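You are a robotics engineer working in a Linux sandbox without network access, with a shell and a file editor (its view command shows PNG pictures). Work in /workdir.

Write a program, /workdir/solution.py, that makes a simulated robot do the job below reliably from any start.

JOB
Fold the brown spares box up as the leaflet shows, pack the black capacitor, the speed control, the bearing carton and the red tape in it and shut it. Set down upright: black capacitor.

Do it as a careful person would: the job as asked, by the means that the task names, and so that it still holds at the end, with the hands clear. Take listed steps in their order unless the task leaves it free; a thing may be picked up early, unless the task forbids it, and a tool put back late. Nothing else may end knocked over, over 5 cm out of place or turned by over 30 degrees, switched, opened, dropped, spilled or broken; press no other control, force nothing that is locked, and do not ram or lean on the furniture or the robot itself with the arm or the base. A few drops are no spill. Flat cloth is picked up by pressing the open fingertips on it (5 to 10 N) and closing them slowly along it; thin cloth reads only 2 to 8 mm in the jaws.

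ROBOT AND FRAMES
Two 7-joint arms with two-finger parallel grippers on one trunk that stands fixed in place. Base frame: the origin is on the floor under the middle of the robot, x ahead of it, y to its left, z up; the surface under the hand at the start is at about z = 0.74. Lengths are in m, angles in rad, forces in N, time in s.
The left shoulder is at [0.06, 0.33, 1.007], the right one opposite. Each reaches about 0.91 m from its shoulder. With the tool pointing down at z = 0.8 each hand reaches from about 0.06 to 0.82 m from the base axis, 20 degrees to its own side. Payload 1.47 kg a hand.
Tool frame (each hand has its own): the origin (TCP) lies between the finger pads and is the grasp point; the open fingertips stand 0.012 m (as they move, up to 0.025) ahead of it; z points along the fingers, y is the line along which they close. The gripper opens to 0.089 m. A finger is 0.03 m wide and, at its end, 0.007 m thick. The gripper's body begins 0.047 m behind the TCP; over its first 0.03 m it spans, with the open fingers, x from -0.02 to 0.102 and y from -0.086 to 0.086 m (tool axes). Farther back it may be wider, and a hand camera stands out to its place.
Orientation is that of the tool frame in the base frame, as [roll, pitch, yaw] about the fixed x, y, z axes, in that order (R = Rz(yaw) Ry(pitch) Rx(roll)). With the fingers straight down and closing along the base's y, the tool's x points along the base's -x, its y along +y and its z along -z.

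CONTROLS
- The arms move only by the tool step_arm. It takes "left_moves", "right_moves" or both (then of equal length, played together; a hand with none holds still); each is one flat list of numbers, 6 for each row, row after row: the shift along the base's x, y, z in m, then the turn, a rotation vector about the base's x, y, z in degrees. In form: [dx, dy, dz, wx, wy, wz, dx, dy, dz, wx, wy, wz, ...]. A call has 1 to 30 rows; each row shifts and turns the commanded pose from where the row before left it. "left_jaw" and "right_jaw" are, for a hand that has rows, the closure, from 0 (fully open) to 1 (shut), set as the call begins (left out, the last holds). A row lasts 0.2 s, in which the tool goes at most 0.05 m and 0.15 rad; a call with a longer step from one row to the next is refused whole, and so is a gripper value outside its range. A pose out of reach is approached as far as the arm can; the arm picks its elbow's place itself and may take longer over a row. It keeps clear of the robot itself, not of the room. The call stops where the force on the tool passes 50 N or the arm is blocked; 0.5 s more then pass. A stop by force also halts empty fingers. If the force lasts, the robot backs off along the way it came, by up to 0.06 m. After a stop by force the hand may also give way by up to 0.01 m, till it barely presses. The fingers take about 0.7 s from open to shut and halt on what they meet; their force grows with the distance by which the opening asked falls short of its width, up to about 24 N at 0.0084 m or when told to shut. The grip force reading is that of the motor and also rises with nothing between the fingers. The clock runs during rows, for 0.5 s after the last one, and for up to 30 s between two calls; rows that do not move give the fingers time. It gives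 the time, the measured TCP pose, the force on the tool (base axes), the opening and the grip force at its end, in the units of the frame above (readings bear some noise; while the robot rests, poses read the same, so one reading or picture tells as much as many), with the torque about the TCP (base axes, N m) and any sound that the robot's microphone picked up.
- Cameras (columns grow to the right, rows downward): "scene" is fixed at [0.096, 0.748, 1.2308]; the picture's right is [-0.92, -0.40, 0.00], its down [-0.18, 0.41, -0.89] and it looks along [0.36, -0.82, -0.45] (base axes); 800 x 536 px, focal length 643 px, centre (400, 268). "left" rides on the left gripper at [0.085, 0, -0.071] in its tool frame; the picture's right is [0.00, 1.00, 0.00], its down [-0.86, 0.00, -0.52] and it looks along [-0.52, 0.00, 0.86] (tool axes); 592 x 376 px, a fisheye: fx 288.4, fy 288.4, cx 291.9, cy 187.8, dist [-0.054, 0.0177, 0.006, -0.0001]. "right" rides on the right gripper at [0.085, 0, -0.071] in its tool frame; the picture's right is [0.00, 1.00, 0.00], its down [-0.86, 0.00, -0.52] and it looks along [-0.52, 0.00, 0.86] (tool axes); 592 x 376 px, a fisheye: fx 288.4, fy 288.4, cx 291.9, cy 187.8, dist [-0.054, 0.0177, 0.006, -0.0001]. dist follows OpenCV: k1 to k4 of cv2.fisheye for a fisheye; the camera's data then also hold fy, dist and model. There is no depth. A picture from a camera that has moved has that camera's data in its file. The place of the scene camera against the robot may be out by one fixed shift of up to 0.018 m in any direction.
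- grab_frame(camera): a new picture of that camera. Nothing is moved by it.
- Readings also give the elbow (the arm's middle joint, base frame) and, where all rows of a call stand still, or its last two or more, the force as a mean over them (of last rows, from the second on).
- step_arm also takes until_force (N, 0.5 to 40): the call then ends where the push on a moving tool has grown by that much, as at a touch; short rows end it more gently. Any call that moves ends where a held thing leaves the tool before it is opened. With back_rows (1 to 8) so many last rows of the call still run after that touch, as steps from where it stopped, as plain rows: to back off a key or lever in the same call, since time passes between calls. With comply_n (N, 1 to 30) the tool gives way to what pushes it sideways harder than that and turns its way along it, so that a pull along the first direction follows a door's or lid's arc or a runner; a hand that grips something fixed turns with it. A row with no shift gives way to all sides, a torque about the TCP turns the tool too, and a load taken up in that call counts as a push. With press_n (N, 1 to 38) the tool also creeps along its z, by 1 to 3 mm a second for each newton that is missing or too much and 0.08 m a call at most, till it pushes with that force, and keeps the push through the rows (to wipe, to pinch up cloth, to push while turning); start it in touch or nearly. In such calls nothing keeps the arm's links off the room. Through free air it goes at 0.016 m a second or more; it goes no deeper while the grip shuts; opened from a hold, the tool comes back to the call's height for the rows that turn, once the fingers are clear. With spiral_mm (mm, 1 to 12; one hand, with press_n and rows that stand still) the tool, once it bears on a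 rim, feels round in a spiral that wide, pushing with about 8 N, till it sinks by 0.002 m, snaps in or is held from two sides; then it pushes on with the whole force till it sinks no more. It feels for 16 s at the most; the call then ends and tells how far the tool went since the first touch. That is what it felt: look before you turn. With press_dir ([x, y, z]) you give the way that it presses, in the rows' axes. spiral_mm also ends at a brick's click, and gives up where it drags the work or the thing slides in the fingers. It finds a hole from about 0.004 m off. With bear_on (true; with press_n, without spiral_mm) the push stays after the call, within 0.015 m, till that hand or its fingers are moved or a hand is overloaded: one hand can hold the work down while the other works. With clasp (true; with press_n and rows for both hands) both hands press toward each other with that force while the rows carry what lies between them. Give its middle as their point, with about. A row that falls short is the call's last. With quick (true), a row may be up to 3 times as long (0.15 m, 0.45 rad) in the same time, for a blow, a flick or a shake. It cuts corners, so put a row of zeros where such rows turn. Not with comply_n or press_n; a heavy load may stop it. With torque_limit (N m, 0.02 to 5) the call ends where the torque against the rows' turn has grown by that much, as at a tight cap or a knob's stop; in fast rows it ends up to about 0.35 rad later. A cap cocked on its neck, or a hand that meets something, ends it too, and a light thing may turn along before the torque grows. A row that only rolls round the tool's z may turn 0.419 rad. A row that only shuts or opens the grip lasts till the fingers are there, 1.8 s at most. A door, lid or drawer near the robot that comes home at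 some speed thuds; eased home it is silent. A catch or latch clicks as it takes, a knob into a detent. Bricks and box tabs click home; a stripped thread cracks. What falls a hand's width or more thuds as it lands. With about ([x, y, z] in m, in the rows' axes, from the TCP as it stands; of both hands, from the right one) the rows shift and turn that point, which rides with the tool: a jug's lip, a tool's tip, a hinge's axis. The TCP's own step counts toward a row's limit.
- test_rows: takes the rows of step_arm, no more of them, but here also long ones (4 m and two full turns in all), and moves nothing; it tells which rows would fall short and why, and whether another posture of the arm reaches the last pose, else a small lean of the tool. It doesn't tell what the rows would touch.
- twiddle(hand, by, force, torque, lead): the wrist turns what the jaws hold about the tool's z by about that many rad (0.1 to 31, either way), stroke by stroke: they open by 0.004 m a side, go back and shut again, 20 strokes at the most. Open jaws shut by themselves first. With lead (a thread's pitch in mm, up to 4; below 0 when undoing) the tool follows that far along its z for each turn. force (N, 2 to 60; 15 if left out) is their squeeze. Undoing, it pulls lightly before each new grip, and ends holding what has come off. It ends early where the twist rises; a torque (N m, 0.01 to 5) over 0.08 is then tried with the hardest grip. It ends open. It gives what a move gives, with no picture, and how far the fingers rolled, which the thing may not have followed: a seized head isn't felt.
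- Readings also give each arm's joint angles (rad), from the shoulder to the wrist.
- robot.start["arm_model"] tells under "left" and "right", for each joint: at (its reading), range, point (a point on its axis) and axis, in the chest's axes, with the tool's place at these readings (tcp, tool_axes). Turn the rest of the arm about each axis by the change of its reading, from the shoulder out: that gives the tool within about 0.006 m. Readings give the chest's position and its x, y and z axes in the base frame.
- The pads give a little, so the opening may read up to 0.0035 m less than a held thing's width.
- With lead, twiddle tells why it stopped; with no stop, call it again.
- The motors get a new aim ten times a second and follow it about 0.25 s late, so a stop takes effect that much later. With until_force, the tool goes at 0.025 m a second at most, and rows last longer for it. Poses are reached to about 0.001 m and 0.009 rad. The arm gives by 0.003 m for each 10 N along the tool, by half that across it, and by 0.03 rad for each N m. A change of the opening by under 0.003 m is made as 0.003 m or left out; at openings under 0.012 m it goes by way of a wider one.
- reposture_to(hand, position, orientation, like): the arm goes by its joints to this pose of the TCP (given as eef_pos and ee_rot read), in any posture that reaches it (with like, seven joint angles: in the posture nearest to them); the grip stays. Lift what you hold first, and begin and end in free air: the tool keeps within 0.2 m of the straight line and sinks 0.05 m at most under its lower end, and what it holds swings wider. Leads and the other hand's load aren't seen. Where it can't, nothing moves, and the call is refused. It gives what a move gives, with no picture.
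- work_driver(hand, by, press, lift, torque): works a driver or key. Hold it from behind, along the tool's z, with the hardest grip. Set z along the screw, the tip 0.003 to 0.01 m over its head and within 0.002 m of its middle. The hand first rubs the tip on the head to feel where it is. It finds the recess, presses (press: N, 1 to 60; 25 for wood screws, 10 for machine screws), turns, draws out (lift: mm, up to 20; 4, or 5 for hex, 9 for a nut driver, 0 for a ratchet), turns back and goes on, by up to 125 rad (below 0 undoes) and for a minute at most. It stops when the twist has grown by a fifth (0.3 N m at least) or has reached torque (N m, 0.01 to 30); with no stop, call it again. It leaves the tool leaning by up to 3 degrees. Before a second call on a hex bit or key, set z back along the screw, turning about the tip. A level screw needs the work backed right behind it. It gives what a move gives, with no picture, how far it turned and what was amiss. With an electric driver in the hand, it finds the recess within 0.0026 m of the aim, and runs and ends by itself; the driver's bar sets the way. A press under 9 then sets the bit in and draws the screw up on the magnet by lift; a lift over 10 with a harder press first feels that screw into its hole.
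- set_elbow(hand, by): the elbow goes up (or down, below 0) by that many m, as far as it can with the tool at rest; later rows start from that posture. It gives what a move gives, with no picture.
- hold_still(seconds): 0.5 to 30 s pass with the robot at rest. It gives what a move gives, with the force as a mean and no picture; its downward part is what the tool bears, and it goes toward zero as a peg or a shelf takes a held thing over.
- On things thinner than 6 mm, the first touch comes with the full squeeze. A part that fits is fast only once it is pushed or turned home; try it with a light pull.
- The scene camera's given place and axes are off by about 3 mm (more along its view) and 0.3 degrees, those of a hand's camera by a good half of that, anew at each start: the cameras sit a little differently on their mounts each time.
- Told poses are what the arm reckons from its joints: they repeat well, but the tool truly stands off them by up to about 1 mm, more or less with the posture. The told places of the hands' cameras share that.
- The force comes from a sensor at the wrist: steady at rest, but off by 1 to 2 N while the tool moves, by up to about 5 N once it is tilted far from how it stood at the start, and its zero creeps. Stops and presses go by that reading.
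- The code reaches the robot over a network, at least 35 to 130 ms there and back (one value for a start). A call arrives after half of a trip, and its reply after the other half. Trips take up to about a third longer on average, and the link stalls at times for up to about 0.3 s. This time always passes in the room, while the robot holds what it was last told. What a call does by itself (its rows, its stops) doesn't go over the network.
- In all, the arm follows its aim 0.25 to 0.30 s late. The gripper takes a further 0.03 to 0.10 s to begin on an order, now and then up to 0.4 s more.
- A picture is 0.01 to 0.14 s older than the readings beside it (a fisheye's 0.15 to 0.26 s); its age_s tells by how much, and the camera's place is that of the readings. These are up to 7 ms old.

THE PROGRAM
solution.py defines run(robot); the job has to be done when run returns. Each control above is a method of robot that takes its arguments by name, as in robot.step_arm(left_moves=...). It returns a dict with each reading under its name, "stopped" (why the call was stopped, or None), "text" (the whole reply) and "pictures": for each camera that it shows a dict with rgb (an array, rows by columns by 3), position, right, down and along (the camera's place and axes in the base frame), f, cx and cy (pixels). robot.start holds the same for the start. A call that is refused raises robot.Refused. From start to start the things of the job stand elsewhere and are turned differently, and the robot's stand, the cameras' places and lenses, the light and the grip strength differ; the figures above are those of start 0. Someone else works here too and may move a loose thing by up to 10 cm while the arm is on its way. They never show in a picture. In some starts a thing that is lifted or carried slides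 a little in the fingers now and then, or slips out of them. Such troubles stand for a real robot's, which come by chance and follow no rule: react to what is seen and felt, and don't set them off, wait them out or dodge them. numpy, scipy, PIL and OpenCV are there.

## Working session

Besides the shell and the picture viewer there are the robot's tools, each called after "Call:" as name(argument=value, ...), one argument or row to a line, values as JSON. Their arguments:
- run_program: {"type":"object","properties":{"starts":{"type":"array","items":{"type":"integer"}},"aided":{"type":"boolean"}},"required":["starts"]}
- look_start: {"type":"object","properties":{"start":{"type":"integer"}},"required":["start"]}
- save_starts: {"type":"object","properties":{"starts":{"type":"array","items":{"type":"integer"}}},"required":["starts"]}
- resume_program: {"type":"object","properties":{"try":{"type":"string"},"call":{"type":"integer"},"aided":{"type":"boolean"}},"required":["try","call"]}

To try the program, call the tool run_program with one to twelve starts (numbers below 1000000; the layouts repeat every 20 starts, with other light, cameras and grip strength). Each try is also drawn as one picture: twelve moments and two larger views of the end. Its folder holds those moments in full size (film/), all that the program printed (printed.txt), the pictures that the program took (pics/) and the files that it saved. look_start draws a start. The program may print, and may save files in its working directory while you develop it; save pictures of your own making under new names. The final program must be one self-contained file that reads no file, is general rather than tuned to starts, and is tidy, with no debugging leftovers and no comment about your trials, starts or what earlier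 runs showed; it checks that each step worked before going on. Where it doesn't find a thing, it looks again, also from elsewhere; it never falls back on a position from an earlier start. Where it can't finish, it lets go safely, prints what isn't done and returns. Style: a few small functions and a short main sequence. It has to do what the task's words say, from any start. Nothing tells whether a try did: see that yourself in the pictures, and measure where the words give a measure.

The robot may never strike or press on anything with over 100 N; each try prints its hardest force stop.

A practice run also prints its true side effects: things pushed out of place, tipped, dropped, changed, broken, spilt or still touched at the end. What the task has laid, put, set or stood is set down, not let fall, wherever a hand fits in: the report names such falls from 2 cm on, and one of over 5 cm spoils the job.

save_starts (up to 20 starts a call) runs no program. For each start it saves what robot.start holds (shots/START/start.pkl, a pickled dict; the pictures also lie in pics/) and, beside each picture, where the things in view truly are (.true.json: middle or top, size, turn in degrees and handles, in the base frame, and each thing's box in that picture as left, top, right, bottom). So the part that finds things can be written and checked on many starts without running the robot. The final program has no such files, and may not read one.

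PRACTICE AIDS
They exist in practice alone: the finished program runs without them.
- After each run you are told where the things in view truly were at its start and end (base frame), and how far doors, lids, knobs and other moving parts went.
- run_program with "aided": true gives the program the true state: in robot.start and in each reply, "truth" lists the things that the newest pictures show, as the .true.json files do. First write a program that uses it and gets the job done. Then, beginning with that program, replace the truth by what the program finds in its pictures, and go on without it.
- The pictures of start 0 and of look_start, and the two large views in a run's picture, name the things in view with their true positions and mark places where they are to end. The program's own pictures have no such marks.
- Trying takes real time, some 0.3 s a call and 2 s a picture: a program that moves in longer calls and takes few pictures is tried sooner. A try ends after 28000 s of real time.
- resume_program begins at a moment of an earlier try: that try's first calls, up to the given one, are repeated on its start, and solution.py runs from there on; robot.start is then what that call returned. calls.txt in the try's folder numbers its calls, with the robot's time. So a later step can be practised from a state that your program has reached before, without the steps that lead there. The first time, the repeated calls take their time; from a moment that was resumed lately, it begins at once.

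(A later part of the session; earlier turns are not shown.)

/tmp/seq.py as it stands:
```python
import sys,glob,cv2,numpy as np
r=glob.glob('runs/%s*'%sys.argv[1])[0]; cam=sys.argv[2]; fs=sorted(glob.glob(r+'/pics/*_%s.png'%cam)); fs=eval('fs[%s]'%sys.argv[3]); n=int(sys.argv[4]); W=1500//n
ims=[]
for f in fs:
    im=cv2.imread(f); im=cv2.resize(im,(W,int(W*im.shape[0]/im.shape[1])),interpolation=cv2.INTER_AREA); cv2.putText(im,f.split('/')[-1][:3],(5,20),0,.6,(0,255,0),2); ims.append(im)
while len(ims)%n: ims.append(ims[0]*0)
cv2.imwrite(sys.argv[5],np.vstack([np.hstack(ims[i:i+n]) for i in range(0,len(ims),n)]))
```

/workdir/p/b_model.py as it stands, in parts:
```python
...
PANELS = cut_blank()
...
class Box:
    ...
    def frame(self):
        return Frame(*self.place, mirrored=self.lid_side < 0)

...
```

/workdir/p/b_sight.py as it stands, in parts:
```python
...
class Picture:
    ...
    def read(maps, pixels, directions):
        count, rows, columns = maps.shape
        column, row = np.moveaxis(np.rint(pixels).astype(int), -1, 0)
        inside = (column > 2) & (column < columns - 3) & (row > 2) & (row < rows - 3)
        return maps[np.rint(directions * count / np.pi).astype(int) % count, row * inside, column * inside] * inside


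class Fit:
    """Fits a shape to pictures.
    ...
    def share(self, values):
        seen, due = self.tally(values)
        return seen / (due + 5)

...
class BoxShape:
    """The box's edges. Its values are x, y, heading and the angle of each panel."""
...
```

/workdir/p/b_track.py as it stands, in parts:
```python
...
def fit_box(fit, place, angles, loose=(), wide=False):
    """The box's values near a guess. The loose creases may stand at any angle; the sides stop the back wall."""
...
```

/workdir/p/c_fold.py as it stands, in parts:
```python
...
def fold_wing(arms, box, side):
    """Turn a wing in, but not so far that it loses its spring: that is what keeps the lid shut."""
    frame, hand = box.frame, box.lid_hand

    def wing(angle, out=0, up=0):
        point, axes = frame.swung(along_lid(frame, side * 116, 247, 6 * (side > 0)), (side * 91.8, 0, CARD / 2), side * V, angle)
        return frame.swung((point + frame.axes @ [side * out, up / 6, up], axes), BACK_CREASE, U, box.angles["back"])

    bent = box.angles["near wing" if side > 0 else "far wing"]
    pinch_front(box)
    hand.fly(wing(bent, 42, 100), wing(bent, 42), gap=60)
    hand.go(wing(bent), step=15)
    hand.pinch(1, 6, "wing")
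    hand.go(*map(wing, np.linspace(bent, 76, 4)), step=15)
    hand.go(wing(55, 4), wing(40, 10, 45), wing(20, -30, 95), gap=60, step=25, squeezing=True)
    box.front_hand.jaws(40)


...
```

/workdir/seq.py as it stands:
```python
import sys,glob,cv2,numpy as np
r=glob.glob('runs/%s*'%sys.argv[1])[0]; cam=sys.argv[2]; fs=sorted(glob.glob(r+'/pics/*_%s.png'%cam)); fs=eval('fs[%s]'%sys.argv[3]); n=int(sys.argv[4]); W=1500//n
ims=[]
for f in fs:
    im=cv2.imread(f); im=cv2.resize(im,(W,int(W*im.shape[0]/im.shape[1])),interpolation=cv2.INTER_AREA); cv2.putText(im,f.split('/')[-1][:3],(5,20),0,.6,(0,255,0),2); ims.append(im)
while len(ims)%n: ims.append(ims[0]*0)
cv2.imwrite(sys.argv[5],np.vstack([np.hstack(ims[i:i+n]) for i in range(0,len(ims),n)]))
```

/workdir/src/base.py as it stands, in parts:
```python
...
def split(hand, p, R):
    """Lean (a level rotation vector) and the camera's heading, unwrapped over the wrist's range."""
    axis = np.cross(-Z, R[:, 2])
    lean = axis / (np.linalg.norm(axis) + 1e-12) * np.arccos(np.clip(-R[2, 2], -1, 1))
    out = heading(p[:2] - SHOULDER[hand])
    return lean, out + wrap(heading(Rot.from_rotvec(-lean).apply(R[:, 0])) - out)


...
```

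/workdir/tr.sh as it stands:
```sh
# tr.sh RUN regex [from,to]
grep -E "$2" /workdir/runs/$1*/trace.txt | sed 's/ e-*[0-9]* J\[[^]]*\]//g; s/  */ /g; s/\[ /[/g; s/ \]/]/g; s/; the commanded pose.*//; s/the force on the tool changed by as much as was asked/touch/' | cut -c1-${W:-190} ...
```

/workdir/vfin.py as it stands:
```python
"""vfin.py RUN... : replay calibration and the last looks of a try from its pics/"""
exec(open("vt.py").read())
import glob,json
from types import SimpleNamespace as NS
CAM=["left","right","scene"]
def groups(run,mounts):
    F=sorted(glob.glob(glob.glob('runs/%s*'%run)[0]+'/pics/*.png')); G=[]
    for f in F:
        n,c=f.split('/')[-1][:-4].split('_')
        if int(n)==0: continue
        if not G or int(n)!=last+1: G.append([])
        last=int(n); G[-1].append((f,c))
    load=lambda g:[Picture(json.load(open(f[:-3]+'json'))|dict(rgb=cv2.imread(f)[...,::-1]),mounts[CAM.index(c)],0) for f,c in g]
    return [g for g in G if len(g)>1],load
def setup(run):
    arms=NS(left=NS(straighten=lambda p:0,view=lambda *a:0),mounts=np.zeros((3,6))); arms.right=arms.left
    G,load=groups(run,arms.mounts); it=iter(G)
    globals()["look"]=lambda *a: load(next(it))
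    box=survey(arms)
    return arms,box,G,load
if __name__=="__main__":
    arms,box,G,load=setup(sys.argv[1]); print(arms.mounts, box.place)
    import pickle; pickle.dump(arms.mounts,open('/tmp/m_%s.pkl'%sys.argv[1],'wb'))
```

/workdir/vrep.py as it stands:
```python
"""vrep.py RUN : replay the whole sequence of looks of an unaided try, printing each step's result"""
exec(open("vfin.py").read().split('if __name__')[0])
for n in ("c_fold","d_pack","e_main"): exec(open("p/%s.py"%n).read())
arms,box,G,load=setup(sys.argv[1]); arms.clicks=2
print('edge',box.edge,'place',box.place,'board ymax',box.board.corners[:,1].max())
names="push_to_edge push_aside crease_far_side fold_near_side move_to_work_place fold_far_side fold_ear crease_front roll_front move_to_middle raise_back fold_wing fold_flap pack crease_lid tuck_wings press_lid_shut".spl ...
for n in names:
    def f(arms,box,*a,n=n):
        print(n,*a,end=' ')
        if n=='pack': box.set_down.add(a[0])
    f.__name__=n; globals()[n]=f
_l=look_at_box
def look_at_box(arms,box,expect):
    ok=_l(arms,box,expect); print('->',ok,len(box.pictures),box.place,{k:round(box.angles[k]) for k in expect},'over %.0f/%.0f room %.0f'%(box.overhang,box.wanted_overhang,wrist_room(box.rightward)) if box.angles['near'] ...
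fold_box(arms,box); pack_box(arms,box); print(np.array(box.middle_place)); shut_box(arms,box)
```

Call:
run_program(
  starts=[3500,3601,3702,3804,3906,4011,4112,4218,4315],
)

```text
start 3500: the program ran to its end; ended at 994 s after 503 calls; force stops 0; side effects: none; picture: runs/076_start3500/film.png
truly, at the start (base frame, m): brown spares box middle [0.479, 0.177, 0.741], turned 152.0 degrees; black capacitor middle [0.409, -0.301, 0.768], turned -50.0 degrees; brown spares box inside top [0.478, 0.176, 0.743], turned 152.0 degrees; speed control middle [0.543, -0.308, 0.77], turned -61.0 degrees; bearing carton middle [0.494, -0.24, 0.764], turned -47.0 degrees; red tape middle [0.46, -0.368, 0.761], turned -55.0 degrees; spares board middle [0.478, -0.303, 0.746], turned -55.0 degrees; brown spares box back wall middle [0.429, 0.084, 0.741], turned to -0.0 degrees (shut 90.0, open 0.0); brown spares box left back ear middle [0.536, 0.028, 0.741], turned to 0.0 degrees (shut 90.0, open 0.0); brown spares box left lid wing middle [0.478, -0.059, 0.741], turned to 0.0 degrees (shut 90.0, open 0.0); brown spares box lid middle [0.382, -0.005, 0.741], turned to -0.0 degrees (shut 90.0, open 0.0); brown spares box left side middle [0.585, 0.121, 0.741], turned to 0.0 degrees (shut 90.0, open 0.0); brown spares box lid flap middle [0.337, -0.089, 0.741], turned to 0.0 degrees (shut 90.0, open 0.0); brown spares box right lid wing middle [0.283, 0.045, 0.741], turned to 0.0 degrees (shut 90.0, open 0.0); brown spares box right back ear middle [0.323, 0.141, 0.741], turned to 0.0 degrees (shut 90.0, open 0.0); brown spares box right side middle [0.372, 0.234, 0.741], turned to 0.0 degrees (shut 90.0, open 0.0)
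truly, at the end (base frame, m): brown spares box middle [0.458, 0.156, 0.741], turned -165.0 degrees; brown spares box inside top [0.458, 0.155, 0.743], turned -165.0 degrees; brown spares box wall top middle [0.438, 0.232, 0.79], turned to 85.3 degrees (shut 90.0, open 0.0); brown spares box front wall middle [0.437, 0.235, 0.766], turned to 89.4 degrees (shut 90.0, open 0.0); brown spares box inner wall middle [0.439, 0.228, 0.766], turned to 93.8 degrees (shut 90.0, open 0.0); brown spares box lid flap middle [0.44, 0.223, 0.763], turned to 94.9 degrees (shut 90.0, open 0.0); brown spares box back wall middle [0.478, 0.078, 0.766], turned to 90.6 degrees (shut 90.0, open 0.0); brown spares box lid middle [0.459, 0.152, 0.786], turned to 92.0 degrees (shut 90.0, open 0.0); brown spares box left lid wing middle [0.548, 0.178, 0.768], turned to 87.8 degrees (shut 90.0, open 0.0); brown spares box left side middle [0.551, 0.181, 0.766], turned to 89.6 degrees (shut 90.0, open 0.0); brown spares box right lid wing middle [0.369, 0.13, 0.768], turned to 87.8 degrees (shut 90.0, open 0.0); brown spares box right side middle [0.364, 0.132, 0.766], turned to 89.6 degrees (shut 90.0, open 0.0); box leaflet middle [0.795, 0.01, 0.873], turned -84.0 degrees; spares board middle [0.478, -0.303, 0.746], turned -55.0 degrees
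truly, parts that move: brown spares box back wall turns from 90 (shut) to 0 (open) degrees: -0 at the start, -0.1 to 90.6 on the way, 90.6 at the end; brown spares box left back ear turns from 90 (shut) to 0 (open) degrees: 0 at the start, -12.2 to 172 on the way, 92.8 at the end; brown spares box left lid wing turns from 90 (shut) to 0 (open) degrees: 0 at the start, 0 to 97.5 on the way, 87.8 at the end; brown spares box lid turns from 90 (shut) to 0 (open) degrees: -0 at the start, -2.1 to 92 on the way, 92 at the end; brown spares box left side turns from 90 (shut) to 0 (open) degrees: 0 at the start, -0.1 to 140.4 on the way, 89.6 at the end; brown spares box lid flap turns from 90 (shut) to 0 (open) degrees: 0 at the start, -1.5 to 172 on the way, 94.9 at the end; brown spares box right lid wing turns from 90 (shut) to 0 (open) degrees: 0 at the start, 0 to 98.1 on the way, 87.8 at the end; brown spares box right back ear turns from 90 (shut) to 0 (open) degrees: 0 at the start, -6.4 to 172 on the way, 92.5 at the end

start 3601: the program ran to its end; ended at 955 s after 491 calls; force stops 0; side effects: none; picture: runs/076_start3601/film.png
truly, at the start (base frame, m): brown spares box middle [0.524, 0.255, 0.741], turned -167.0 degrees; black capacitor middle [0.584, -0.19, 0.768], turned -121.0 degrees; brown spares box inside top [0.525, 0.253, 0.743], turned -167.0 degrees; speed control middle [0.621, -0.319, 0.77], turned -132.0 degrees; bearing carton middle [0.67, -0.251, 0.764], turned -118.0 degrees; red tape middle [0.538, -0.26, 0.761], turned -126.0 degrees; spares board middle [0.605, -0.256, 0.746], turned -126.0 degrees; brown spares box right back ear middle [0.431, 0.125, 0.741], turned to 0.0 degrees (shut 90.0, open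 0.0); brown spares box right side middle [0.407, 0.227, 0.741], turned to 0.0 degrees (shut 90.0, open 0.0); brown spares box back wall middle [0.548, 0.152, 0.741], turned to -0.0 degrees (shut 90.0, open 0.0); brown spares box right lid wing middle [0.464, 0.026, 0.741], turned to 0.0 degrees (shut 90.0, open 0.0); brown spares box lid middle [0.571, 0.054, 0.741], turned to 0.0 degrees (shut 90.0, open 0.0); brown spares box right front ear middle [0.383, 0.332, 0.741], turned to -0.0 degrees (shut 90.0, open 0.0); brown spares box front wall middle [0.501, 0.358, 0.741], turned to -0.0 degrees (shut 90.0, open 0.0); brown spares box left back ear middle [0.666, 0.179, 0.741], turned to 0.0 degrees (shut 90.0, open 0.0); brown spares box wall top middle [0.494, 0.384, 0.741], turned to -0.0 degrees (shut 90.0, open 0.0)
truly, at the end (base frame, m): brown spares box middle [0.458, 0.153, 0.741], turned -166.0 degrees; brown spares box inside top [0.458, 0.152, 0.743], turned -166.0 degrees; brown spares box wall top middle [0.439, 0.23, 0.79], turned to 85.3 degrees (shut 90.0, open 0.0); brown spares box front wall middle [0.438, 0.233, 0.766], turned to 89.4 degrees (shut 90.0, open 0.0); brown spares box inner wall middle [0.44, 0.226, 0.766], turned to 93.8 degrees (shut 90.0, open 0.0); brown spares box lid flap middle [0.441, 0.221, 0.763], turned to 94.4 degrees (shut 90.0, open 0.0); brown spares box back wall middle [0.477, 0.074, 0.766], turned to 90.5 degrees (shut 90.0, open 0.0); brown spares box lid middle [0.459, 0.149, 0.786], turned to 92.0 degrees (shut 90.0, open 0.0); brown spares box left lid wing middle [0.548, 0.173, 0.768], turned to 87.8 degrees (shut 90.0, open 0.0); brown spares box left side middle [0.552, 0.177, 0.766], turned to 89.5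 degrees (shut 90.0, open 0.0); brown spares box right lid wing middle [0.368, 0.129, 0.768], turned to 87.8 degrees (shut 90.0, open 0.0); brown spares box right side middle [0.364, 0.13, 0.766], turned to 89.5 degrees (shut 90.0, open 0.0); spares board middle [0.605, -0.256, 0.746], turned -126.0 degrees; box leaflet middle [0.809, 0.141, 0.873], turned -92.0 degrees
truly, parts that move: brown spares box right back ear turns from 90 (shut) to 0 (open) degrees: 0 at the start, -10.6 to 172 on the way, 90 at the end; brown spares box right side turns from 90 (shut) to 0 (open) degrees: 0 at the start, 0 to 139.6 on the way, 89.5 at the end; brown spares box back wall turns from 90 (shut) to 0 (open) degrees: -0 at the start, -0 to 90.5 on the way, 90.5 at the end; brown spares box right lid wing turns from 90 (shut) to 0 (open) degrees: 0 at the start, -0.2 to 99.8 on the way, 87.8 at the end; brown spares box lid turns from 90 (shut) to 0 (open) degrees: 0 at the start, -1.2 to 92 on the way, 92 at the end; brown spares box right front ear turns from 90 (shut) to 0 (open) degrees: -0 at the start, -10.6 to 172 on the way, 89.6 at the end; brown spares box front wall turns from 90 (shut) to 0 (open) degrees: -0 at the start, -0 to 90.5 on the way, 89.4 at the end; brown spares box left back ear turns from 90 (shut) to 0 (open) degrees: 0 at the start, -11.9 to 172 on the way, 90 at the end

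start 3702: the program ran to its end; ended at 985 s after 501 calls; force stops 0; side effects: none; picture: runs/076_start3702/film.png
truly, at the start (base frame, m): brown spares box middle [0.598, 0.137, 0.741], turned 153.0 degrees; black capacitor middle [0.52, -0.281, 0.768], turned -58.0 degrees; brown spares box inside top [0.597, 0.136, 0.743], turned 153.0 degrees; speed control middle [0.652, -0.308, 0.77], turned -69.0 degrees; bearing carton middle [0.613, -0.233, 0.764], turned -55.0 degrees; red tape middle [0.561, -0.354, 0.761], turned -63.0 degrees; brown spares box right back ear middle [0.443, 0.097, 0.741], turned to 0.0 degrees (shut 90.0, open 0.0); brown spares box right side middle [0.49, 0.191, 0.741], turned to 0.0 degrees (shut 90.0, open 0.0); brown spares box right lid wing middle [0.405, 0.0, 0.741], turned to 0.0 degrees (shut 90.0, open 0.0); brown spares box back wall middle [0.55, 0.043, 0.741], turned to -0.0 degrees (shut 90.0, open 0.0); brown spares box lid middle [0.505, -0.047, 0.741], turned to -0.0 degrees (shut 90.0, open 0.0); brown spares box right front ear middle [0.538, 0.287, 0.741], turned to -0.0 degrees (shut 90.0, open 0.0); brown spares box lid flap middle [0.462, -0.133, 0.741], turned to 0.0 degrees (shut 90.0, open 0.0); brown spares box left back ear middle [0.658, -0.011, 0.741], turned to 0.0 degrees (shut 90.0, open 0.0); brown spares box front wall middle [0.645, 0.232, 0.741], turned to -0.0 degrees (shut 90.0, open 0.0); brown spares box left lid wing middle [0.602, -0.1, 0.741], turned to 0.0 degrees (shut 90.0, open 0.0)
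truly, at the end (base frame, m): brown spares box middle [0.545, 0.153, 0.741], turned -167.0 degrees; brown spares box inside top [0.546, 0.151, 0.743], turned -167.0 degrees; brown spares box wall top middle [0.528, 0.23, 0.79], turned to 85.2 degrees (shut 90.0, open 0.0); brown spares box front wall middle [0.527, 0.233, 0.766], turned to 89.4 degrees (shut 90.0, open 0.0); brown spares box inner wall middle [0.529, 0.226, 0.766], turned to 93.9 degrees (shut 90.0, open 0.0); brown spares box lid flap middle [0.53, 0.22, 0.763], turned to 94.8 degrees (shut 90.0, open 0.0); brown spares box back wall middle [0.564, 0.074, 0.766], turned to 90.6 degrees (shut 90.0, open 0.0); brown spares box lid middle [0.546, 0.149, 0.786], turned to 92.0 degrees (shut 90.0, open 0.0); brown spares box left back ear middle [0.631, 0.094, 0.766], turned to 93.2 degrees (shut 90.0, open 0.0); brown spares box left lid wing middle [0.636, 0.172, 0.768], turned to 87.8 degrees (shut 90.0, open 0.0); brown spares box left side middle [0.64, 0.175, 0.766], turned to 89.6 degrees (shut 90.0, open 0.0); brown spares box right side middle [0.451, 0.131, 0.766], turned to 89.6 degrees (shut 90.0, open 0.0); spares board middle [0.588, -0.293, 0.746], turned -63.0 degrees; box leaflet middle [0.907, 0.044, 0.873], turned -106.0 degrees
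truly, parts that move: brown spares box right back ear turns from 90 (shut) to 0 (open) degrees: 0 at the start, -8.7 to 172 on the way, 92.6 at the end; brown spares box right side turns from 90 (shut) to 0 (open) degrees: 0 at the start, 0 to 138.7 on the way, 89.6 at the end; brown spares box right lid wing turns from 90 (shut) to 0 (open) degrees: 0 at the start, 0 to 98.8 on the way, 87.8 at the end; brown spares box back wall turns from 90 (shut) to 0 (open) degrees: -0 at the start, -0.1 to 90.6 on the way, 90.6 at the end; brown spares box lid turns from 90 (shut) to 0 (open) degrees: -0 at the start, -1.1 to 92 on the way, 92 at the end; brown spares box right front ear turns from 90 (shut) to 0 (open) degrees: -0 at the start, -8.7 to 172 on the way, 89.6 at the end; brown spares box lid flap turns from 90 (shut) to 0 (open) degrees: 0 at the start, 0 to 172 on the way, 94.8 at the end; brown spares box left back ear turns from 90 (shut) to 0 (open) degrees: 0 at the start, -8.5 to 172 on the way, 93.2 at the end

start 3804: the program ran to its end; ended at 985 s after 510 calls; force stops 0; side effects: none; picture: runs/076_start3804/film.png
truly, at the start (base frame, m): brown spares box middle [0.637, 0.304, 0.741], turned -10.0 degrees; black capacitor middle [0.605, -0.087, 0.768], turned -112.0 degrees; brown spares box inside top [0.638, 0.306, 0.743], turned -10.0 degrees; speed control middle [0.661, -0.209, 0.77], turned -123.0 degrees; bearing carton middle [0.699, -0.134, 0.764], turned -109.0 degrees; red tape middle [0.57, -0.163, 0.761], turned -117.0 degrees; brown spares box left front ear middle [0.5, 0.219, 0.741], turned to -0.0 degrees (shut 90.0, open 0.0); brown spares box left side middle [0.518, 0.325, 0.741], turned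 to 0.0 degrees (shut 90.0, open 0.0); brown spares box front wall middle [0.619, 0.2, 0.741], turned to -0.0 degrees (shut 90.0, open 0.0); brown spares box wall top middle [0.614, 0.173, 0.741], turned to -0.0 degrees (shut 90.0, open 0.0); brown spares box left back ear middle [0.537, 0.429, 0.741], turned to 0.0 degrees (shut 90.0, open 0.0); brown spares box inner wall middle [0.61, 0.147, 0.741], turned to -0.0 degrees (shut 90.0, open 0.0); brown spares box back wall middle [0.656, 0.408, 0.741], turned to -0.0 degrees (shut 90.0, open 0.0); brown spares box right front ear middle [0.737, 0.178, 0.741], turned to -0.0 degrees (shut 90.0, open 0.0); brown spares box right side middle [0.756, 0.283, 0.741], turned to 0.0 degrees (shut 90.0, open 0.0); brown spares box left lid wing middle [0.565, 0.53, 0.741], turned to 0.0 degrees (shut 90.0, open 0.0)
truly, at the end (base frame, m): brown spares box inside top [0.546, 0.167, 0.743], turned 14.0 degrees; brown spares box wall top middle [0.565, 0.089, 0.79], turned to 84.8 degrees (shut 90.0, open 0.0); brown spares box back wall middle [0.526, 0.244, 0.766], turned to 90.5 degrees (shut 90.0, open 0.0); brown spares box lid middle [0.545, 0.17, 0.786], turned to 92.0 degrees (shut 90.0, open 0.0); brown spares box front wall middle [0.566, 0.086, 0.766], turned to 89.4 degrees (shut 90.0, open 0.0); brown spares box inner wall middle [0.564, 0.093, 0.767], turned to 94.3 degrees (shut 90.0, open 0.0); brown spares box right lid wing middle [0.635, 0.19, 0.768], turned to 87.8 degrees (shut 90.0, open 0.0); brown spares box right front ear middle [0.631, 0.105, 0.766], turned to 89.6 degrees (shut 90.0, open 0.0); brown spares box right side middle [0.64, 0.189, 0.766], turned to 89.5 degrees (shut 90.0, open 0.0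); spares board middle [0.635, -0.149, 0.746], turned -117.0 degrees; brown spares box left lid wing middle [0.456, 0.145, 0.768], turned to 87.8 degrees (shut 90.0, open 0.0); brown spares box left side middle [0.452, 0.142, 0.766], turned to 89.5 degrees (shut 90.0, open 0.0); box leaflet middle [0.959, -0.025, 0.873], turned -70.0 degrees
truly, parts that move: brown spares box left front ear turns from 90 (shut) to 0 (open) degrees: -0 at the start, -12.7 to 172 on the way, 89.6 at the end; brown spares box left side turns from 90 (shut) to 0 (open) degrees: 0 at the start, 0 to 140.6 on the way, 89.5 at the end; brown spares box front wall turns from 90 (shut) to 0 (open) degrees: -0 at the start, -0 to 90.6 on the way, 89.4 at the end; brown spares box wall top turns from 90 (shut) to 0 (open) degrees: -0 at the start, -0 to 98.8 on the way, 84.8 at the end; brown spares box left back ear turns from 90 (shut) to 0 (open) degrees: 0 at the start, -12.7 to 172 on the way, 90.4 at the end; brown spares box inner wall turns from 90 (shut) to 0 (open) degrees: -0 at the start, -0 to 108 on the way, 94.3 at the end; brown spares box back wall turns from 90 (shut) to 0 (open) degrees: -0 at the start, -0.3 to 90.5 on the way, 90.5 at the end; brown spares box right front ear turns from 90 (shut) to 0 (open) degrees: -0 at the start, -9.9 to 172 on the way, 89.6 at the end

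start 3906: the program ran to its end; ended at 1095 s after 563 calls; force stops 0; side effects: none; picture: runs/076_start3906/film.png
truly, at the start (base frame, m): brown spares box middle [0.601, 0.2, 0.741], turned -156.0 degrees; black capacitor middle [0.569, -0.375, 0.768], turned -13.0 degrees; brown spares box inside top [0.601, 0.199, 0.743], turned -156.0 degrees; speed control middle [0.682, -0.301, 0.77], turned -24.0 degrees; bearing carton middle [0.602, -0.275, 0.764], turned -10.0 degrees; red tape middle [0.65, -0.398, 0.761], turned -18.0 degrees; brown spares box right side middle [0.491, 0.151, 0.741], turned to 0.0 degrees (shut 90.0, open 0.0); brown spares box right back ear middle [0.534, 0.055, 0.741], turned to 0.0 degrees (shut 90.0, open 0.0); brown spares box right front ear middle [0.447, 0.249, 0.741], turned to -0.0 degrees (shut 90.0, open 0.0); brown spares box back wall middle [0.644, 0.104, 0.741], turned to -0.0 degrees (shut 90.0, open 0.0); brown spares box right lid wing middle [0.586, -0.036, 0.741], turned to 0.0 degrees (shut 90.0, open 0.0); brown spares box front wall middle [0.557, 0.297, 0.741], turned to -0.0 degrees (shut 90.0, open 0.0); brown spares box wall top middle [0.546, 0.322, 0.741], turned to -0.0 degrees (shut 90.0, open 0.0); brown spares box lid middle [0.685, 0.012, 0.741], turned to 0.0 degrees (shut 90.0, open 0.0); brown spares box inner wall middle [0.535, 0.346, 0.741], turned to 0.0 degrees (shut 90.0, open 0.0); spares board middle [0.626, -0.336, 0.746], turned -18.0 degrees
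truly, at the end (base frame, m): brown spares box middle [0.55, 0.17, 0.741], turned -166.0 degrees; red tape middle [0.516, 0.131, 0.752], turned 60.0 degrees; brown spares box lid flap middle [0.534, 0.238, 0.81], turned to 94.5 degrees (shut 90.0, open 0.0); brown spares box wall top middle [0.532, 0.246, 0.79], turned to 86.0 degrees (shut 90.0, open 0.0); brown spares box front wall middle [0.531, 0.249, 0.766], turned to 89.4 degrees (shut 90.0, open 0.0); brown spares box lid middle [0.552, 0.163, 0.809], turned to 74.5 degrees (shut 90.0, open 0.0); brown spares box back wall middle [0.57, 0.091, 0.766], turned to 90.6 degrees (shut 90.0, open 0.0); brown spares box left lid wing middle [0.641, 0.193, 0.792], turned to 87.2 degrees (shut 90.0, open 0.0); brown spares box right lid wing middle [0.46, 0.148, 0.792], turned to 87.2 degrees (shut 90.0, open 0.0); brown spares box left side middle [0.645, 0.193, 0.766], turned to 88.9 degrees (shut 90.0, open 0.0); brown spares box right side middle [0.456, 0.147, 0.766], turned to 88.9 degrees (shut 90.0, open 0.0); spares board middle [0.626, -0.336, 0.746], turned -18.0 degrees; box leaflet middle [0.961, -0.048, 0.873], turned -75.0 degrees
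truly, parts that move: brown spares box right side turns from 90 (shut) to 0 (open) degrees: 0 at the start, 0 to 137.7 on the way, 88.9 at the end; brown spares box right back ear turns from 90 (shut) to 0 (open) degrees: 0 at the start, -6.5 to 172 on the way, 93.3 at the end; brown spares box right front ear turns from 90 (shut) to 0 (open) degrees: -0 at the start, -6.5 to 172 on the way, 89.6 at the end; brown spares box back wall turns from 90 (shut) to 0 (open) degrees: -0 at the start, -0.2 to 90.7 on the way, 90.6 at the end; brown spares box right lid wing turns from 90 (shut) to 0 (open) degrees: 0 at the start, 0 to 99.2 on the way, 87.2 at the end; brown spares box front wall turns from 90 (shut) to 0 (open) degrees: -0 at the start, -0 to 90.5 on the way, 89.4 at the end; brown spares box wall top turns from 90 (shut) to 0 (open) degrees: -0 at the start, -0 to 97.2 on the way, 86 at the end; brown spares box lid turns from 90 (shut) to 0 (open) degrees: 0 at the start, -1.4 to 74.5 on the way, 74.5 at the end
Stopped: could not press lid shut. The box is not shut.

start 4011: the program ran to its end; ended at 972 s after 501 calls; force stops 0; side effects: none; picture: runs/076_start4011/film.png
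truly, at the start (base frame, m): brown spares box middle [0.555, 0.196, 0.741], turned -171.0 degrees; black capacitor middle [0.724, -0.333, 0.768], turned 83.0 degrees; brown spares box inside top [0.555, 0.194, 0.743], turned -171.0 degrees; speed control middle [0.639, -0.229, 0.77], turned 72.0 degrees; bearing carton middle [0.621, -0.311, 0.764], turned 86.0 degrees; red tape middle [0.739, -0.25, 0.761], turned 78.0 degrees; brown spares box right back ear middle [0.453, 0.072, 0.741], turned to 0.0 degrees (shut 90.0, open 0.0); brown spares box right side middle [0.436, 0.176, 0.741], turned to 0.0 degrees (shut 90.0, open 0.0); brown spares box back wall middle [0.572, 0.091, 0.741], turned to -0.0 degrees (shut 90.0, open 0.0); brown spares box right lid wing middle [0.48, -0.029, 0.741], turned to 0.0 degrees (shut 90.0, open 0.0); brown spares box right front ear middle [0.418, 0.282, 0.741], turned to -0.0 degrees (shut 90.0, open 0.0); brown spares box lid middle [0.588, -0.008, 0.741], turned to 0.0 degrees (shut 90.0, open 0.0); brown spares box front wall middle [0.537, 0.3, 0.741], turned to -0.0 degrees (shut 90.0, open 0.0); brown spares box wall top middle [0.533, 0.327, 0.741], turned to -0.0 degrees (shut 90.0, open 0.0); brown spares box left back ear middle [0.691, 0.111, 0.741], turned to 0.0 degrees (shut 90.0, open 0.0); brown spares box left side middle [0.674, 0.215, 0.741], turned to 0.0 degrees (shut 90.0, open 0.0)
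truly, at the end (base frame, m): brown spares box middle [0.493, 0.156, 0.741], turned -166.0 degrees; brown spares box inside top [0.494, 0.154, 0.743], turned -166.0 degrees; brown spares box wall top middle [0.475, 0.232, 0.79], turned to 85.6 degrees (shut 90.0, open 0.0); brown spares box front wall middle [0.474, 0.235, 0.766], turned to 89.4 degrees (shut 90.0, open 0.0); brown spares box inner wall middle [0.476, 0.228, 0.766], turned to 93.5 degrees (shut 90.0, open 0.0); brown spares box lid flap middle [0.477, 0.223, 0.763], turned to 94.2 degrees (shut 90.0, open 0.0); brown spares box back wall middle [0.513, 0.077, 0.766], turned to 90.6 degrees (shut 90.0, open 0.0); brown spares box lid middle [0.495, 0.151, 0.786], turned to 92.0 degrees (shut 90.0, open 0.0); brown spares box left back ear middle [0.579, 0.098, 0.766], turned to 93.1 degrees (shut 90.0, open 0.0); brown spares box left lid wing middle [0.584, 0.176, 0.768], turned to 87.8 degrees (shut 90.0, open 0.0); brown spares box left side middle [0.587, 0.179, 0.766], turned to 89.6 degrees (shut 90.0, open 0.0); brown spares box right lid wing middle [0.404, 0.132, 0.768], turned to 87.8 degrees (shut 90.0, open 0.0); brown spares box right side middle [0.4, 0.133, 0.766], turned to 89.5 degrees (shut 90.0, open 0.0); spares board middle [0.679, -0.28, 0.746], turned 78.0 degrees; box leaflet middle [0.867, 0.058, 0.873], turned -87.0 degrees
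truly, parts that move: brown spares box right back ear turns from 90 (shut) to 0 (open) degrees: 0 at the start, -4.2 to 172 on the way, 91.8 at the end; brown spares box right side turns from 90 (shut) to 0 (open) degrees: 0 at the start, 0 to 136.5 on the way, 89.5 at the end; brown spares box back wall turns from 90 (shut) to 0 (open) degrees: -0 at the start, -0.5 to 90.6 on the way, 90.6 at the end; brown spares box right lid wing turns from 90 (shut) to 0 (open) degrees: 0 at the start, 0 to 97.8 on the way, 87.8 at the end; brown spares box right front ear turns from 90 (shut) to 0 (open) degrees: -0 at the start, -4.2 to 172 on the way, 89.6 at the end; brown spares box lid turns from 90 (shut) to 0 (open) degrees: 0 at the start, -1.7 to 92 on the way, 92 at the end; brown spares box front wall turns from 90 (shut) to 0 (open) degrees: -0 at the start, -0 to 90.5 on the way, 89.4 at the end; brown spares box wall top turns from 90 (shut) to 0 (open) degrees: -0 at the start, -0 to 97.4 on the way, 85.6 at the end

start 4112: the program ran to its end; ended at 955 s after 488 calls; force stops 0; side effects: none; picture: runs/076_start4112/film.png
truly, at the start (base frame, m): brown spares box middle [0.526, 0.193, 0.741], turned -163.0 degrees; black capacitor middle [0.437, -0.291, 0.768], turned -8.0 degrees; brown spares box inside top [0.527, 0.191, 0.743], turned -163.0 degrees; speed control middle [0.542, -0.208, 0.77], turned -19.0 degrees; bearing carton middle [0.46, -0.189, 0.764], turned -5.0 degrees; red tape middle [0.519, -0.307, 0.761], turned -13.0 degrees; spares board middle [0.49, -0.247, 0.746], turned -13.0 degrees; brown spares box right side middle [0.411, 0.157, 0.741], turned to 0.0 degrees (shut 90.0, open 0.0); brown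 spares box right front ear middle [0.379, 0.26, 0.741], turned to -0.0 degrees (shut 90.0, open 0.0); brown spares box right back ear middle [0.442, 0.057, 0.741], turned to 0.0 degrees (shut 90.0, open 0.0); brown spares box front wall middle [0.495, 0.294, 0.741], turned to -0.0 degrees (shut 90.0, open 0.0); brown spares box back wall middle [0.558, 0.092, 0.741], turned to -0.0 degrees (shut 90.0, open 0.0); brown spares box wall top middle [0.487, 0.32, 0.741], turned to -0.0 degrees (shut 90.0, open 0.0); brown spares box inner wall middle [0.479, 0.346, 0.741], turned to 0.0 degrees (shut 90.0, open 0.0); brown spares box lid flap middle [0.616, -0.096, 0.741], turned to 0.0 degrees (shut 90.0, open 0.0); brown spares box right lid wing middle [0.483, -0.04, 0.741], turned to 0.0 degrees (shut 90.0, open 0.0)
truly, at the end (base frame, m): brown spares box middle [0.494, 0.157, 0.741], turned -167.0 degrees; brown spares box inside top [0.495, 0.155, 0.743], turned -167.0 degrees; brown spares box wall top middle [0.476, 0.233, 0.79], turned to 84.6 degrees (shut 90.0, open 0.0); brown spares box front wall middle [0.475, 0.236, 0.766], turned to 89.4 degrees (shut 90.0, open 0.0); brown spares box inner wall middle [0.477, 0.229, 0.767], turned to 94.5 degrees (shut 90.0, open 0.0); brown spares box lid flap middle [0.478, 0.224, 0.763], turned to 94.5 degrees (shut 90.0, open 0.0); brown spares box back wall middle [0.513, 0.078, 0.766], turned to 90.6 degrees (shut 90.0, open 0.0); brown spares box lid middle [0.495, 0.152, 0.786], turned to 92.0 degrees (shut 90.0, open 0.0); brown spares box left back ear middle [0.58, 0.098, 0.766], turned to 92.3 degrees (shut 90.0, open 0.0); brown spares box left lid wing middle [0.585, 0.176, 0.768], turned to 87.8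 degrees (shut 90.0, open 0.0); brown spares box left side middle [0.588, 0.179, 0.766], turned to 89.6 degrees (shut 90.0, open 0.0); brown spares box right lid wing middle [0.404, 0.133, 0.768], turned to 87.8 degrees (shut 90.0, open 0.0); brown spares box right side middle [0.4, 0.134, 0.766], turned to 89.6 degrees (shut 90.0, open 0.0); spares board middle [0.49, -0.247, 0.746], turned -13.0 degrees; box leaflet middle [0.836, 0.01, 0.873], turned -102.0 degrees
truly, parts that move: brown spares box right side turns from 90 (shut) to 0 (open) degrees: 0 at the start, 0 to 135.6 on the way, 89.6 at the end; brown spares box right front ear turns from 90 (shut) to 0 (open) degrees: -0 at the start, -2.4 to 172 on the way, 89.6 at the end; brown spares box right back ear turns from 90 (shut) to 0 (open) degrees: 0 at the start, -2.3 to 172 on the way, 92.2 at the end; brown spares box front wall turns from 90 (shut) to 0 (open) degrees: -0 at the start, -0 to 90.5 on the way, 89.4 at the end; brown spares box back wall turns from 90 (shut) to 0 (open) degrees: -0 at the start, -0.2 to 90.6 on the way, 90.6 at the end; brown spares box wall top turns from 90 (shut) to 0 (open) degrees: -0 at the start, -0 to 97.3 on the way, 84.6 at the end; brown spares box inner wall turns from 90 (shut) to 0 (open) degrees: 0 at the start, 0 to 107.9 on the way, 94.5 at the end; brown spares box lid flap turns from 90 (shut) to 0 (open) degrees: 0 at the start, 0 to 172 on the way, 94.5 at the end

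start 4218: the program ran to its end; ended at 997 s after 526 calls; force stops 0; side effects: none; picture: runs/076_start4218/film.png
truly, at the start (base frame, m): brown spares box middle [0.608, 0.299, 0.741], turned 142.0 degrees; black capacitor middle [0.64, -0.281, 0.768], turned 102.0 degrees; brown spares box inside top [0.607, 0.298, 0.743], turned 142.0 degrees; speed control middle [0.526, -0.21, 0.77], turned 91.0 degrees; bearing carton middle [0.535, -0.293, 0.764], turned 105.0 degrees; red tape middle [0.627, -0.198, 0.761], turned 97.0 degrees; spares board middle [0.58, -0.246, 0.746], turned 97.0 degrees; brown spares box right lid wing middle [0.393, 0.202, 0.741], turned to 0.0 degrees (shut 90.0, open 0.0); brown spares box lid flap middle [0.423, 0.06, 0.741], turned to 0.0 degrees (shut 90.0, open 0.0); brown spares box lid middle [0.482, 0.136, 0.741], turned to -0.0 degrees (shut 90.0, open 0.0); brown spares box left lid wing middle [0.567, 0.066, 0.741], turned to 0.0 degrees (shut 90.0, open 0.0); brown spares box right back ear middle [0.449, 0.29, 0.741], turned to 0.0 degrees (shut 90.0, open 0.0); brown spares box back wall middle [0.544, 0.216, 0.741], turned to -0.0 degrees (shut 90.0, open 0.0); brown spares box left back ear middle [0.639, 0.143, 0.741], turned to 0.0 degrees (shut 90.0, open 0.0); cross screwdriver middle [0.562, -0.165, 0.547], turned -90.0 degrees; brown spares box right side middle [0.513, 0.373, 0.741], turned to 0.0 degrees (shut 90.0, open 0.0)
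truly, at the end (base frame, m): brown spares box middle [0.494, 0.154, 0.741], turned -167.0 degrees; brown spares box inside top [0.494, 0.152, 0.743], turned -167.0 degrees; brown spares box wall top middle [0.477, 0.23, 0.79], turned to 85.7 degrees (shut 90.0, open 0.0); brown spares box front wall middle [0.476, 0.234, 0.766], turned to 89.4 degrees (shut 90.0, open 0.0); brown spares box inner wall middle [0.477, 0.227, 0.766], turned to 93.4 degrees (shut 90.0, open 0.0); brown spares box lid flap middle [0.479, 0.221, 0.763], turned to 94.4 degrees (shut 90.0, open 0.0); brown spares box back wall middle [0.512, 0.075, 0.766], turned to 90.6 degrees (shut 90.0, open 0.0); brown spares box lid middle [0.495, 0.149, 0.786], turned to 92.0 degrees (shut 90.0, open 0.0); brown spares box left back ear middle [0.579, 0.094, 0.766], turned to 92.5 degrees (shut 90.0, open 0.0); brown spares box left lid wing middle [0.585, 0.172, 0.768], turned to 87.8 degrees (shut 90.0, open 0.0); brown spares box left side middle [0.588, 0.175, 0.766], turned to 89.6 degrees (shut 90.0, open 0.0); brown spares box right side middle [0.4, 0.132, 0.766], turned to 89.6 degrees (shut 90.0, open 0.0); spares board middle [0.58, -0.246, 0.746], turned 97.0 degrees
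truly, parts that move: brown spares box right lid wing turns from 90 (shut) to 0 (open) degrees: 0 at the start, 0 to 95.4 on the way, 87.8 at the end; brown spares box lid flap turns from 90 (shut) to 0 (open) degrees: 0 at the start, -0.1 to 172 on the way, 94.4 at the end; brown spares box lid turns from 90 (shut) to 0 (open) degrees: -0 at the start, -0.9 to 92 on the way, 92 at the end; brown spares box left lid wing turns from 90 (shut) to 0 (open) degrees: 0 at the start, 0 to 98 on the way, 87.8 at the end; brown spares box right back ear turns from 90 (shut) to 0 (open) degrees: 0 at the start, -12 to 172 on the way, 92.5 at the end; brown spares box back wall turns from 90 (shut) to 0 (open) degrees: -0 at the start, -0.4 to 90.6 on the way, 90.6 at the end; brown spares box left back ear turns from 90 (shut) to 0 (open) degrees: 0 at the start, -10.8 to 172 on the way, 92.5 at the end; brown spares box right side turns from 90 (shut) to 0 (open) degrees: 0 at the start, 0 to 140.3 on the way, 89.6 at the end

start 4315: the program ran to its end; ended at 1003 s after 527 calls; force stops 1, the hardest at 50 N; side effects: none; picture: runs/076_start4315/film.png
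truly, at the start (base frame, m): brown spares box middle [0.467, 0.227, 0.741], turned -16.0 degrees; black capacitor middle [0.458, -0.218, 0.768], turned -157.0 degrees; brown spares box inside top [0.467, 0.229, 0.743], turned -16.0 degrees; speed control middle [0.411, -0.344, 0.77], turned -168.0 degrees; bearing carton middle [0.49, -0.317, 0.764], turned -154.0 degrees; red tape middle [0.379, -0.247, 0.761], turned -162.0 degrees; spares board middle [0.435, -0.283, 0.746], turned -162.0 degrees; brown spares box front wall middle [0.438, 0.125, 0.741], turned to -0.0 degrees (shut 90.0, open 0.0); brown spares box wall top middle [0.431, 0.099, 0.741], turned to -0.0 degrees (shut 90.0, open 0.0); brown spares box inner wall middle [0.423, 0.073, 0.741], turned to -0.0 degrees (shut 90.0, open 0.0); brown spares box left front ear middle [0.321, 0.156, 0.741], turned to -0.0 degrees (shut 90.0, open 0.0); brown spares box right front ear middle [0.554, 0.091, 0.741], turned to -0.0 degrees (shut 90.0, open 0.0); brown spares box left side middle [0.35, 0.26, 0.741], turned to 0.0 degrees (shut 90.0, open 0.0); brown spares box right side middle [0.583, 0.195, 0.741], turned to 0.0 degrees (shut 90.0, open 0.0); brown spares box back wall middle [0.495, 0.329, 0.741], turned to -0.0 degrees (shut 90.0, open 0.0); brown spares box left back ear middle [0.379, 0.361, 0.741], turned to 0.0 degrees (shut 90.0, open 0.0)
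truly, at the end (base frame, m): brown spares box middle [0.46, 0.147, 0.741], turned 13.0 degrees; brown spares box inside top [0.459, 0.148, 0.743], turned 13.0 degrees; brown spares box wall top middle [0.478, 0.07, 0.79], turned to 88.0 degrees (shut 90.0, open 0.0); brown spares box back wall middle [0.441, 0.226, 0.766], turned to 90.6 degrees (shut 90.0, open 0.0); brown spares box lid middle [0.459, 0.151, 0.786], turned to 91.9 degrees (shut 90.0, open 0.0); brown spares box front wall middle [0.478, 0.067, 0.766], turned to 89.4 degrees (shut 90.0, open 0.0); brown spares box inner wall middle [0.477, 0.074, 0.766], turned to 91.2 degrees (shut 90.0, open 0.0); brown spares box right lid wing middle [0.55, 0.17, 0.768], turned to 87.8 degrees (shut 90.0, open 0.0); brown spares box right front ear middle [0.543, 0.086, 0.766], turned to 89.6 degrees (shut 90.0, open 0.0); brown spares box right side middle [0.554, 0.169, 0.766], turned to 89.6 degrees (shut 90.0, open 0.0); brown spares box left side middle [0.366, 0.125, 0.766], turned to 89.6 degrees (shut 90.0, open 0.0); box leaflet middle [0.765, -0.068, 0.873], turned -110.0 degrees; spares board middle [0.435, -0.283, 0.746], turned -162.0 degrees
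truly, parts that move: brown spares box front wall turns from 90 (shut) to 0 (open) degrees: -0 at the start, -0 to 90.8 on the way, 89.4 at the end; brown spares box wall top turns from 90 (shut) to 0 (open) degrees: -0 at the start, -0 to 98 on the way, 88 at the end; brown spares box inner wall turns from 90 (shut) to 0 (open) degrees: -0 at the start, -0 to 108.5 on the way, 91.2 at the end; brown spares box left front ear turns from 90 (shut) to 0 (open) degrees: -0 at the start, -9.4 to 172 on the way, 89.6 at the end; brown spares box right front ear turns from 90 (shut) to 0 (open) degrees: -0 at the start, -12.9 to 172 on the way, 89.6 at the end; brown spares box left side turns from 90 (shut) to 0 (open) degrees: 0 at the start, 0 to 139 on the way, 89.6 at the end; brown spares box right side turns from 90 (shut) to 0 (open) degrees: 0 at the start, -0.1 to 140.7 on the way, 89.6 at the end; brown spares box back wall turns from 90 (shut) to 0 (open) degrees: -0 at the start, -0.5 to 90.6 on the way, 90.6 at the end
fold_near_side: stopped in row 8 (left hand): the force on the tool passed its limit at 50 N (the readings are from after the stop); the commanded pose is now the measured one
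```

```bash
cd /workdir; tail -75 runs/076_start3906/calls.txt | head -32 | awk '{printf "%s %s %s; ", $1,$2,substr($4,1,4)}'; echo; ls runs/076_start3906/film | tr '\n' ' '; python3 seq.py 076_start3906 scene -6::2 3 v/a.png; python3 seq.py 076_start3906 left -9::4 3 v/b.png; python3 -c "
import cv2,numpy as np
cv2.imwrite('v/s3906.png',np.vstack([cv2.imread('v/a.png'),cv2.imread('v/b.png')]))"; timeout 500 python3 vrep.py 076_start3906 2>&1 | tail -16 | cut -c1-150 | head -9
```

```text
489 948.7 step; 490 949.7 step; 491 953.5 step; 492 954.6 hold; 493 954.6 grab; 494 954.7 grab; 495 954.8 grab; 496 958.9 step; 497 961.2 step; 498 962.3 hold; 499 962.4 grab; 500 962.4 grab; 501 969.9 step; 502 971.4 step; 503 973.2 step; 504 975.5 step; 505 977.1 step; 506 979.1 step; 507 980.3 step; 508 981.6 step; 509 992.1 hold; 510 992.9 step; 511 993.9 step; 512 997.7 step; 513 998.8 hold; 514 998.8 grab; 515 998.9 grab; 516 999.0 grab; 517 1003.0 step; 518 1005.4 step; 519 1006.5 hold; 520 1006.5 grab; 
00_0s.png 01_45s.png 02_115s.png 03_178s.png 04_273s.png 05_399s.png 06_544s.png 07_607s.png 08_711s.png 09_817s.png 10_999s.png 11_1095s.png fold_far_side -> True 3 [530.1 175.7 -89. ] {'far': 87} 
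fold_ear 1 -1 -> True 3 [527.7 173.6 -88.7] {'near front ear': 98} 
fold_ear -1 -1 -> True 3 [525.6 174.  -88.5] {'far front ear': 98} 
fold_ear 1 1 -> True 3 [523.2 172.8 -88.1] {'near back ear': 92} 
fold_ear -1 1 -> True 3 [523.3 173.5 -88. ] {'far back ear': 95} 
crease_front -> False 6 [524.5 176.3 -88.3] {'front': 86} 
crease_front Traceback (most recent call last):
  File "/workdir/vrep.py", line 15, in <module>
    fold_box(arms,box); pack_box(arms,box); print(np.array(box.middle_place)); shut_box(arms,box)
```

View /workdir/v/s3906.png

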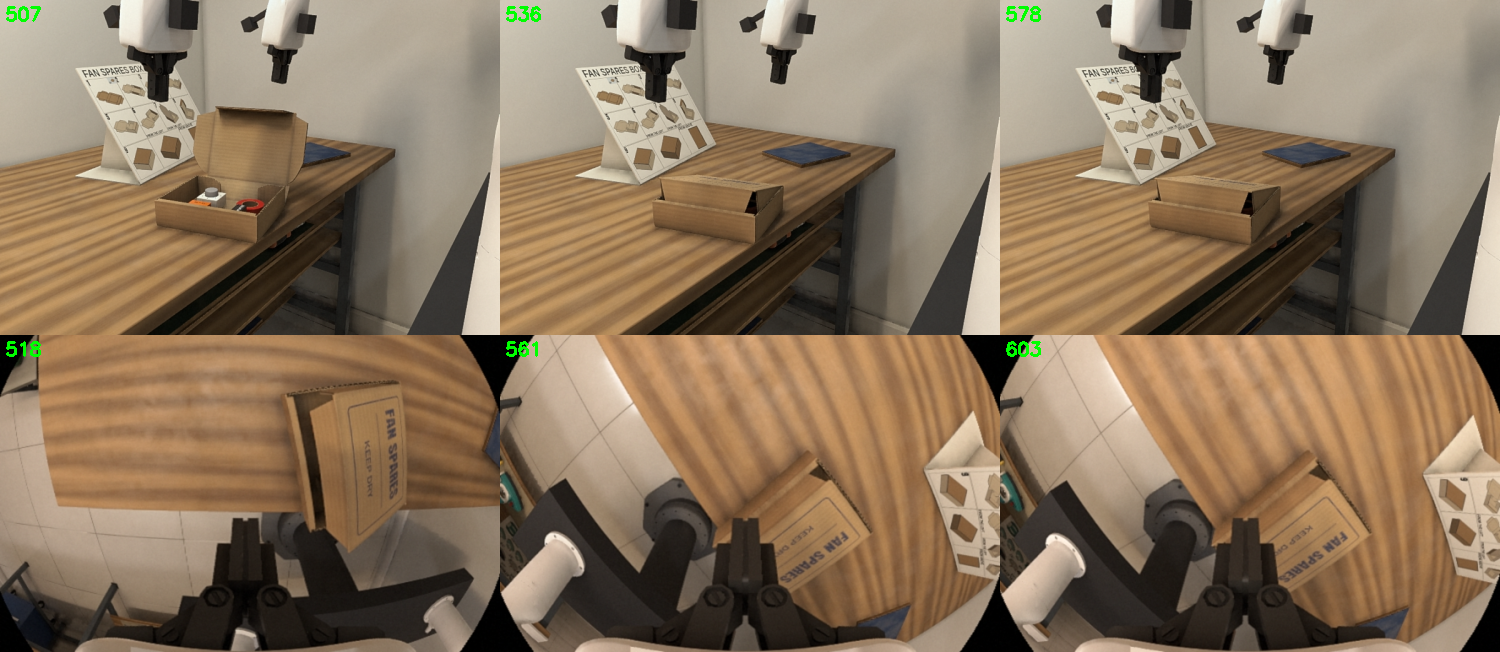

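```bash
cd /workdir && W=135 sh tr.sh 070_start1426 press_lid; for r in 070_start1303 070_start1535 070_start1648 070_start1769 070_start1877 070_start1996 070_start945; do W=135 sh tr.sh $r press_lid 6; done; cat > /tmp/d2.py <<'EOF'
exec(open("vfin.py").read().split('if __name__')[0].replace("int(n)!=last+1","int(n)>last+2 or c=='left'"))
arms,box,G,load=setup(sys.argv[1]); print(arms.mounts[:,:3].ravel(),box.edge)
g={int(x[0][0].split('/')[-1][:3]):x for x in G}; K=sorted(g); print(K[-13:])
A=dict.fromkeys(PANELS,0.)|{'front':90,'top':88,'inner':88,'back':84,'lid':66,'flap':94,'near':83,'far':87,'near wing':87,'far wing':87,'near front ear':98,'far front ear':98,'near back ear':92,'far back ear':95}
for k in K[-11:-5]:
    P=load(g[k]); fit=Fit(BoxShape(),P); v=fit_box(fit,np.array([546,158,-76.]),A,{'back':0,'lid':0}); print(k,v[:3],v[7:9],'%.2f'%fit.share(v))
import pickle; pickle.dump((arms.mounts,A,box.edge,[*box.board.frame.origin[:2],box.board.frame.yaw,0]),open('/tmp/st.pkl','wb'))
EOF
python3 /tmp/d2.py 076_start3906
```

```text
954 press_lid_shut:1145 l [514.9 280.5 150.2] F[-0.1 0.3 -0.3] g0.0 
956 press_lid_shut:1145 l [515. 278.2 57.4] F[-0.1 0.3 -0.1] g0.0 
958 press_lid_shut:1146 l [523.2 239.3 57.1] F[-0.2 0.3 -0.3] g0.0 
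960 press_lid_shut:1147 r [539.4 167.9 170.6] F[-0.1 0.1 -0.7] g0.0 
962 press_lid_shut:1147 r [538.3 170.3 106.1] F[1.1 0. 1.5] g0.0 
965 press_lid_shut:1148 r [534.8 181.4 71.8] F[-0.4 -0.4 2.7] g0.0 BW91 FL100 LID79
966 press_lid_shut:1150 l [511.7 289.7 57.1] F[-0.3 0.4 -0.3] g0.0 FL97
969 press_lid_shut:1151 r [534.9 182.9 47.6] F[-0.2 0.5 1.9] g0.0 stopped in row 8 (right hand): touch
981 press_lid_shut:1153 r [535.5 181.4 70.3] F[0.1 0. -0.8] g0.0 
984 press_lid_shut:1148 r [486.6 180.9 71.8] F[0.1 -1.8 3.4] g0.0 BW91 FL99 LID78
971 press_lid_shut:1148 l [469. 124. 72.2] F[-0.2 1.1 2.3] g0.0 BW90 FL103 LID78
1011 press_lid_shut:1148 r [454. 178.9 70.9] F[0.3 -0.6 3.7] g0.0 BW91 FL100 LID79
950 press_lid_shut:1148 r [453.4 178. 72.8] F[-0.2 -1.1 3.6] g0.0 BW91 FL103 LID78
1008 press_lid_shut:1148 r [487.7 177.9 72.1] F[0. -0.4 2.5] g0.0 BW90 FL105 LID78
914 press_lid_shut:1148 r [453.9 177.4 72.4] F[0.3 -0.5 4.1] g0.0 BW91 FL104 LID78
985 press_lid_shut:1148 r [454.6 177.7 72.] F[-1.3 -1.4 3.7] g0.0 BW91 FL105 LID78
[ 0.6 -0.6  4.3 -0.4 -0.8  0.9  1.6 12.6  2.5] 434.0
[449, 476, 493, 505, 518, 534, 540, 555, 561, 576, 582, 597, 603]
493 [523.5 189.3 -89.7] [10.4 50.1] 0.61
505 [543.  157.6 -76.3] [17.1 58.6] 0.68
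518 [541.9 160.3 -75.9] [80.8 71.2] 0.84
534 [544.1 163.1 -76. ] [87.  78.5] 0.83
540 [543.1 166.3 -76.2] [82.1 83.6] 0.79
555 [545.4 166.3 -76.1] [86.7 78.7] 0.82
```

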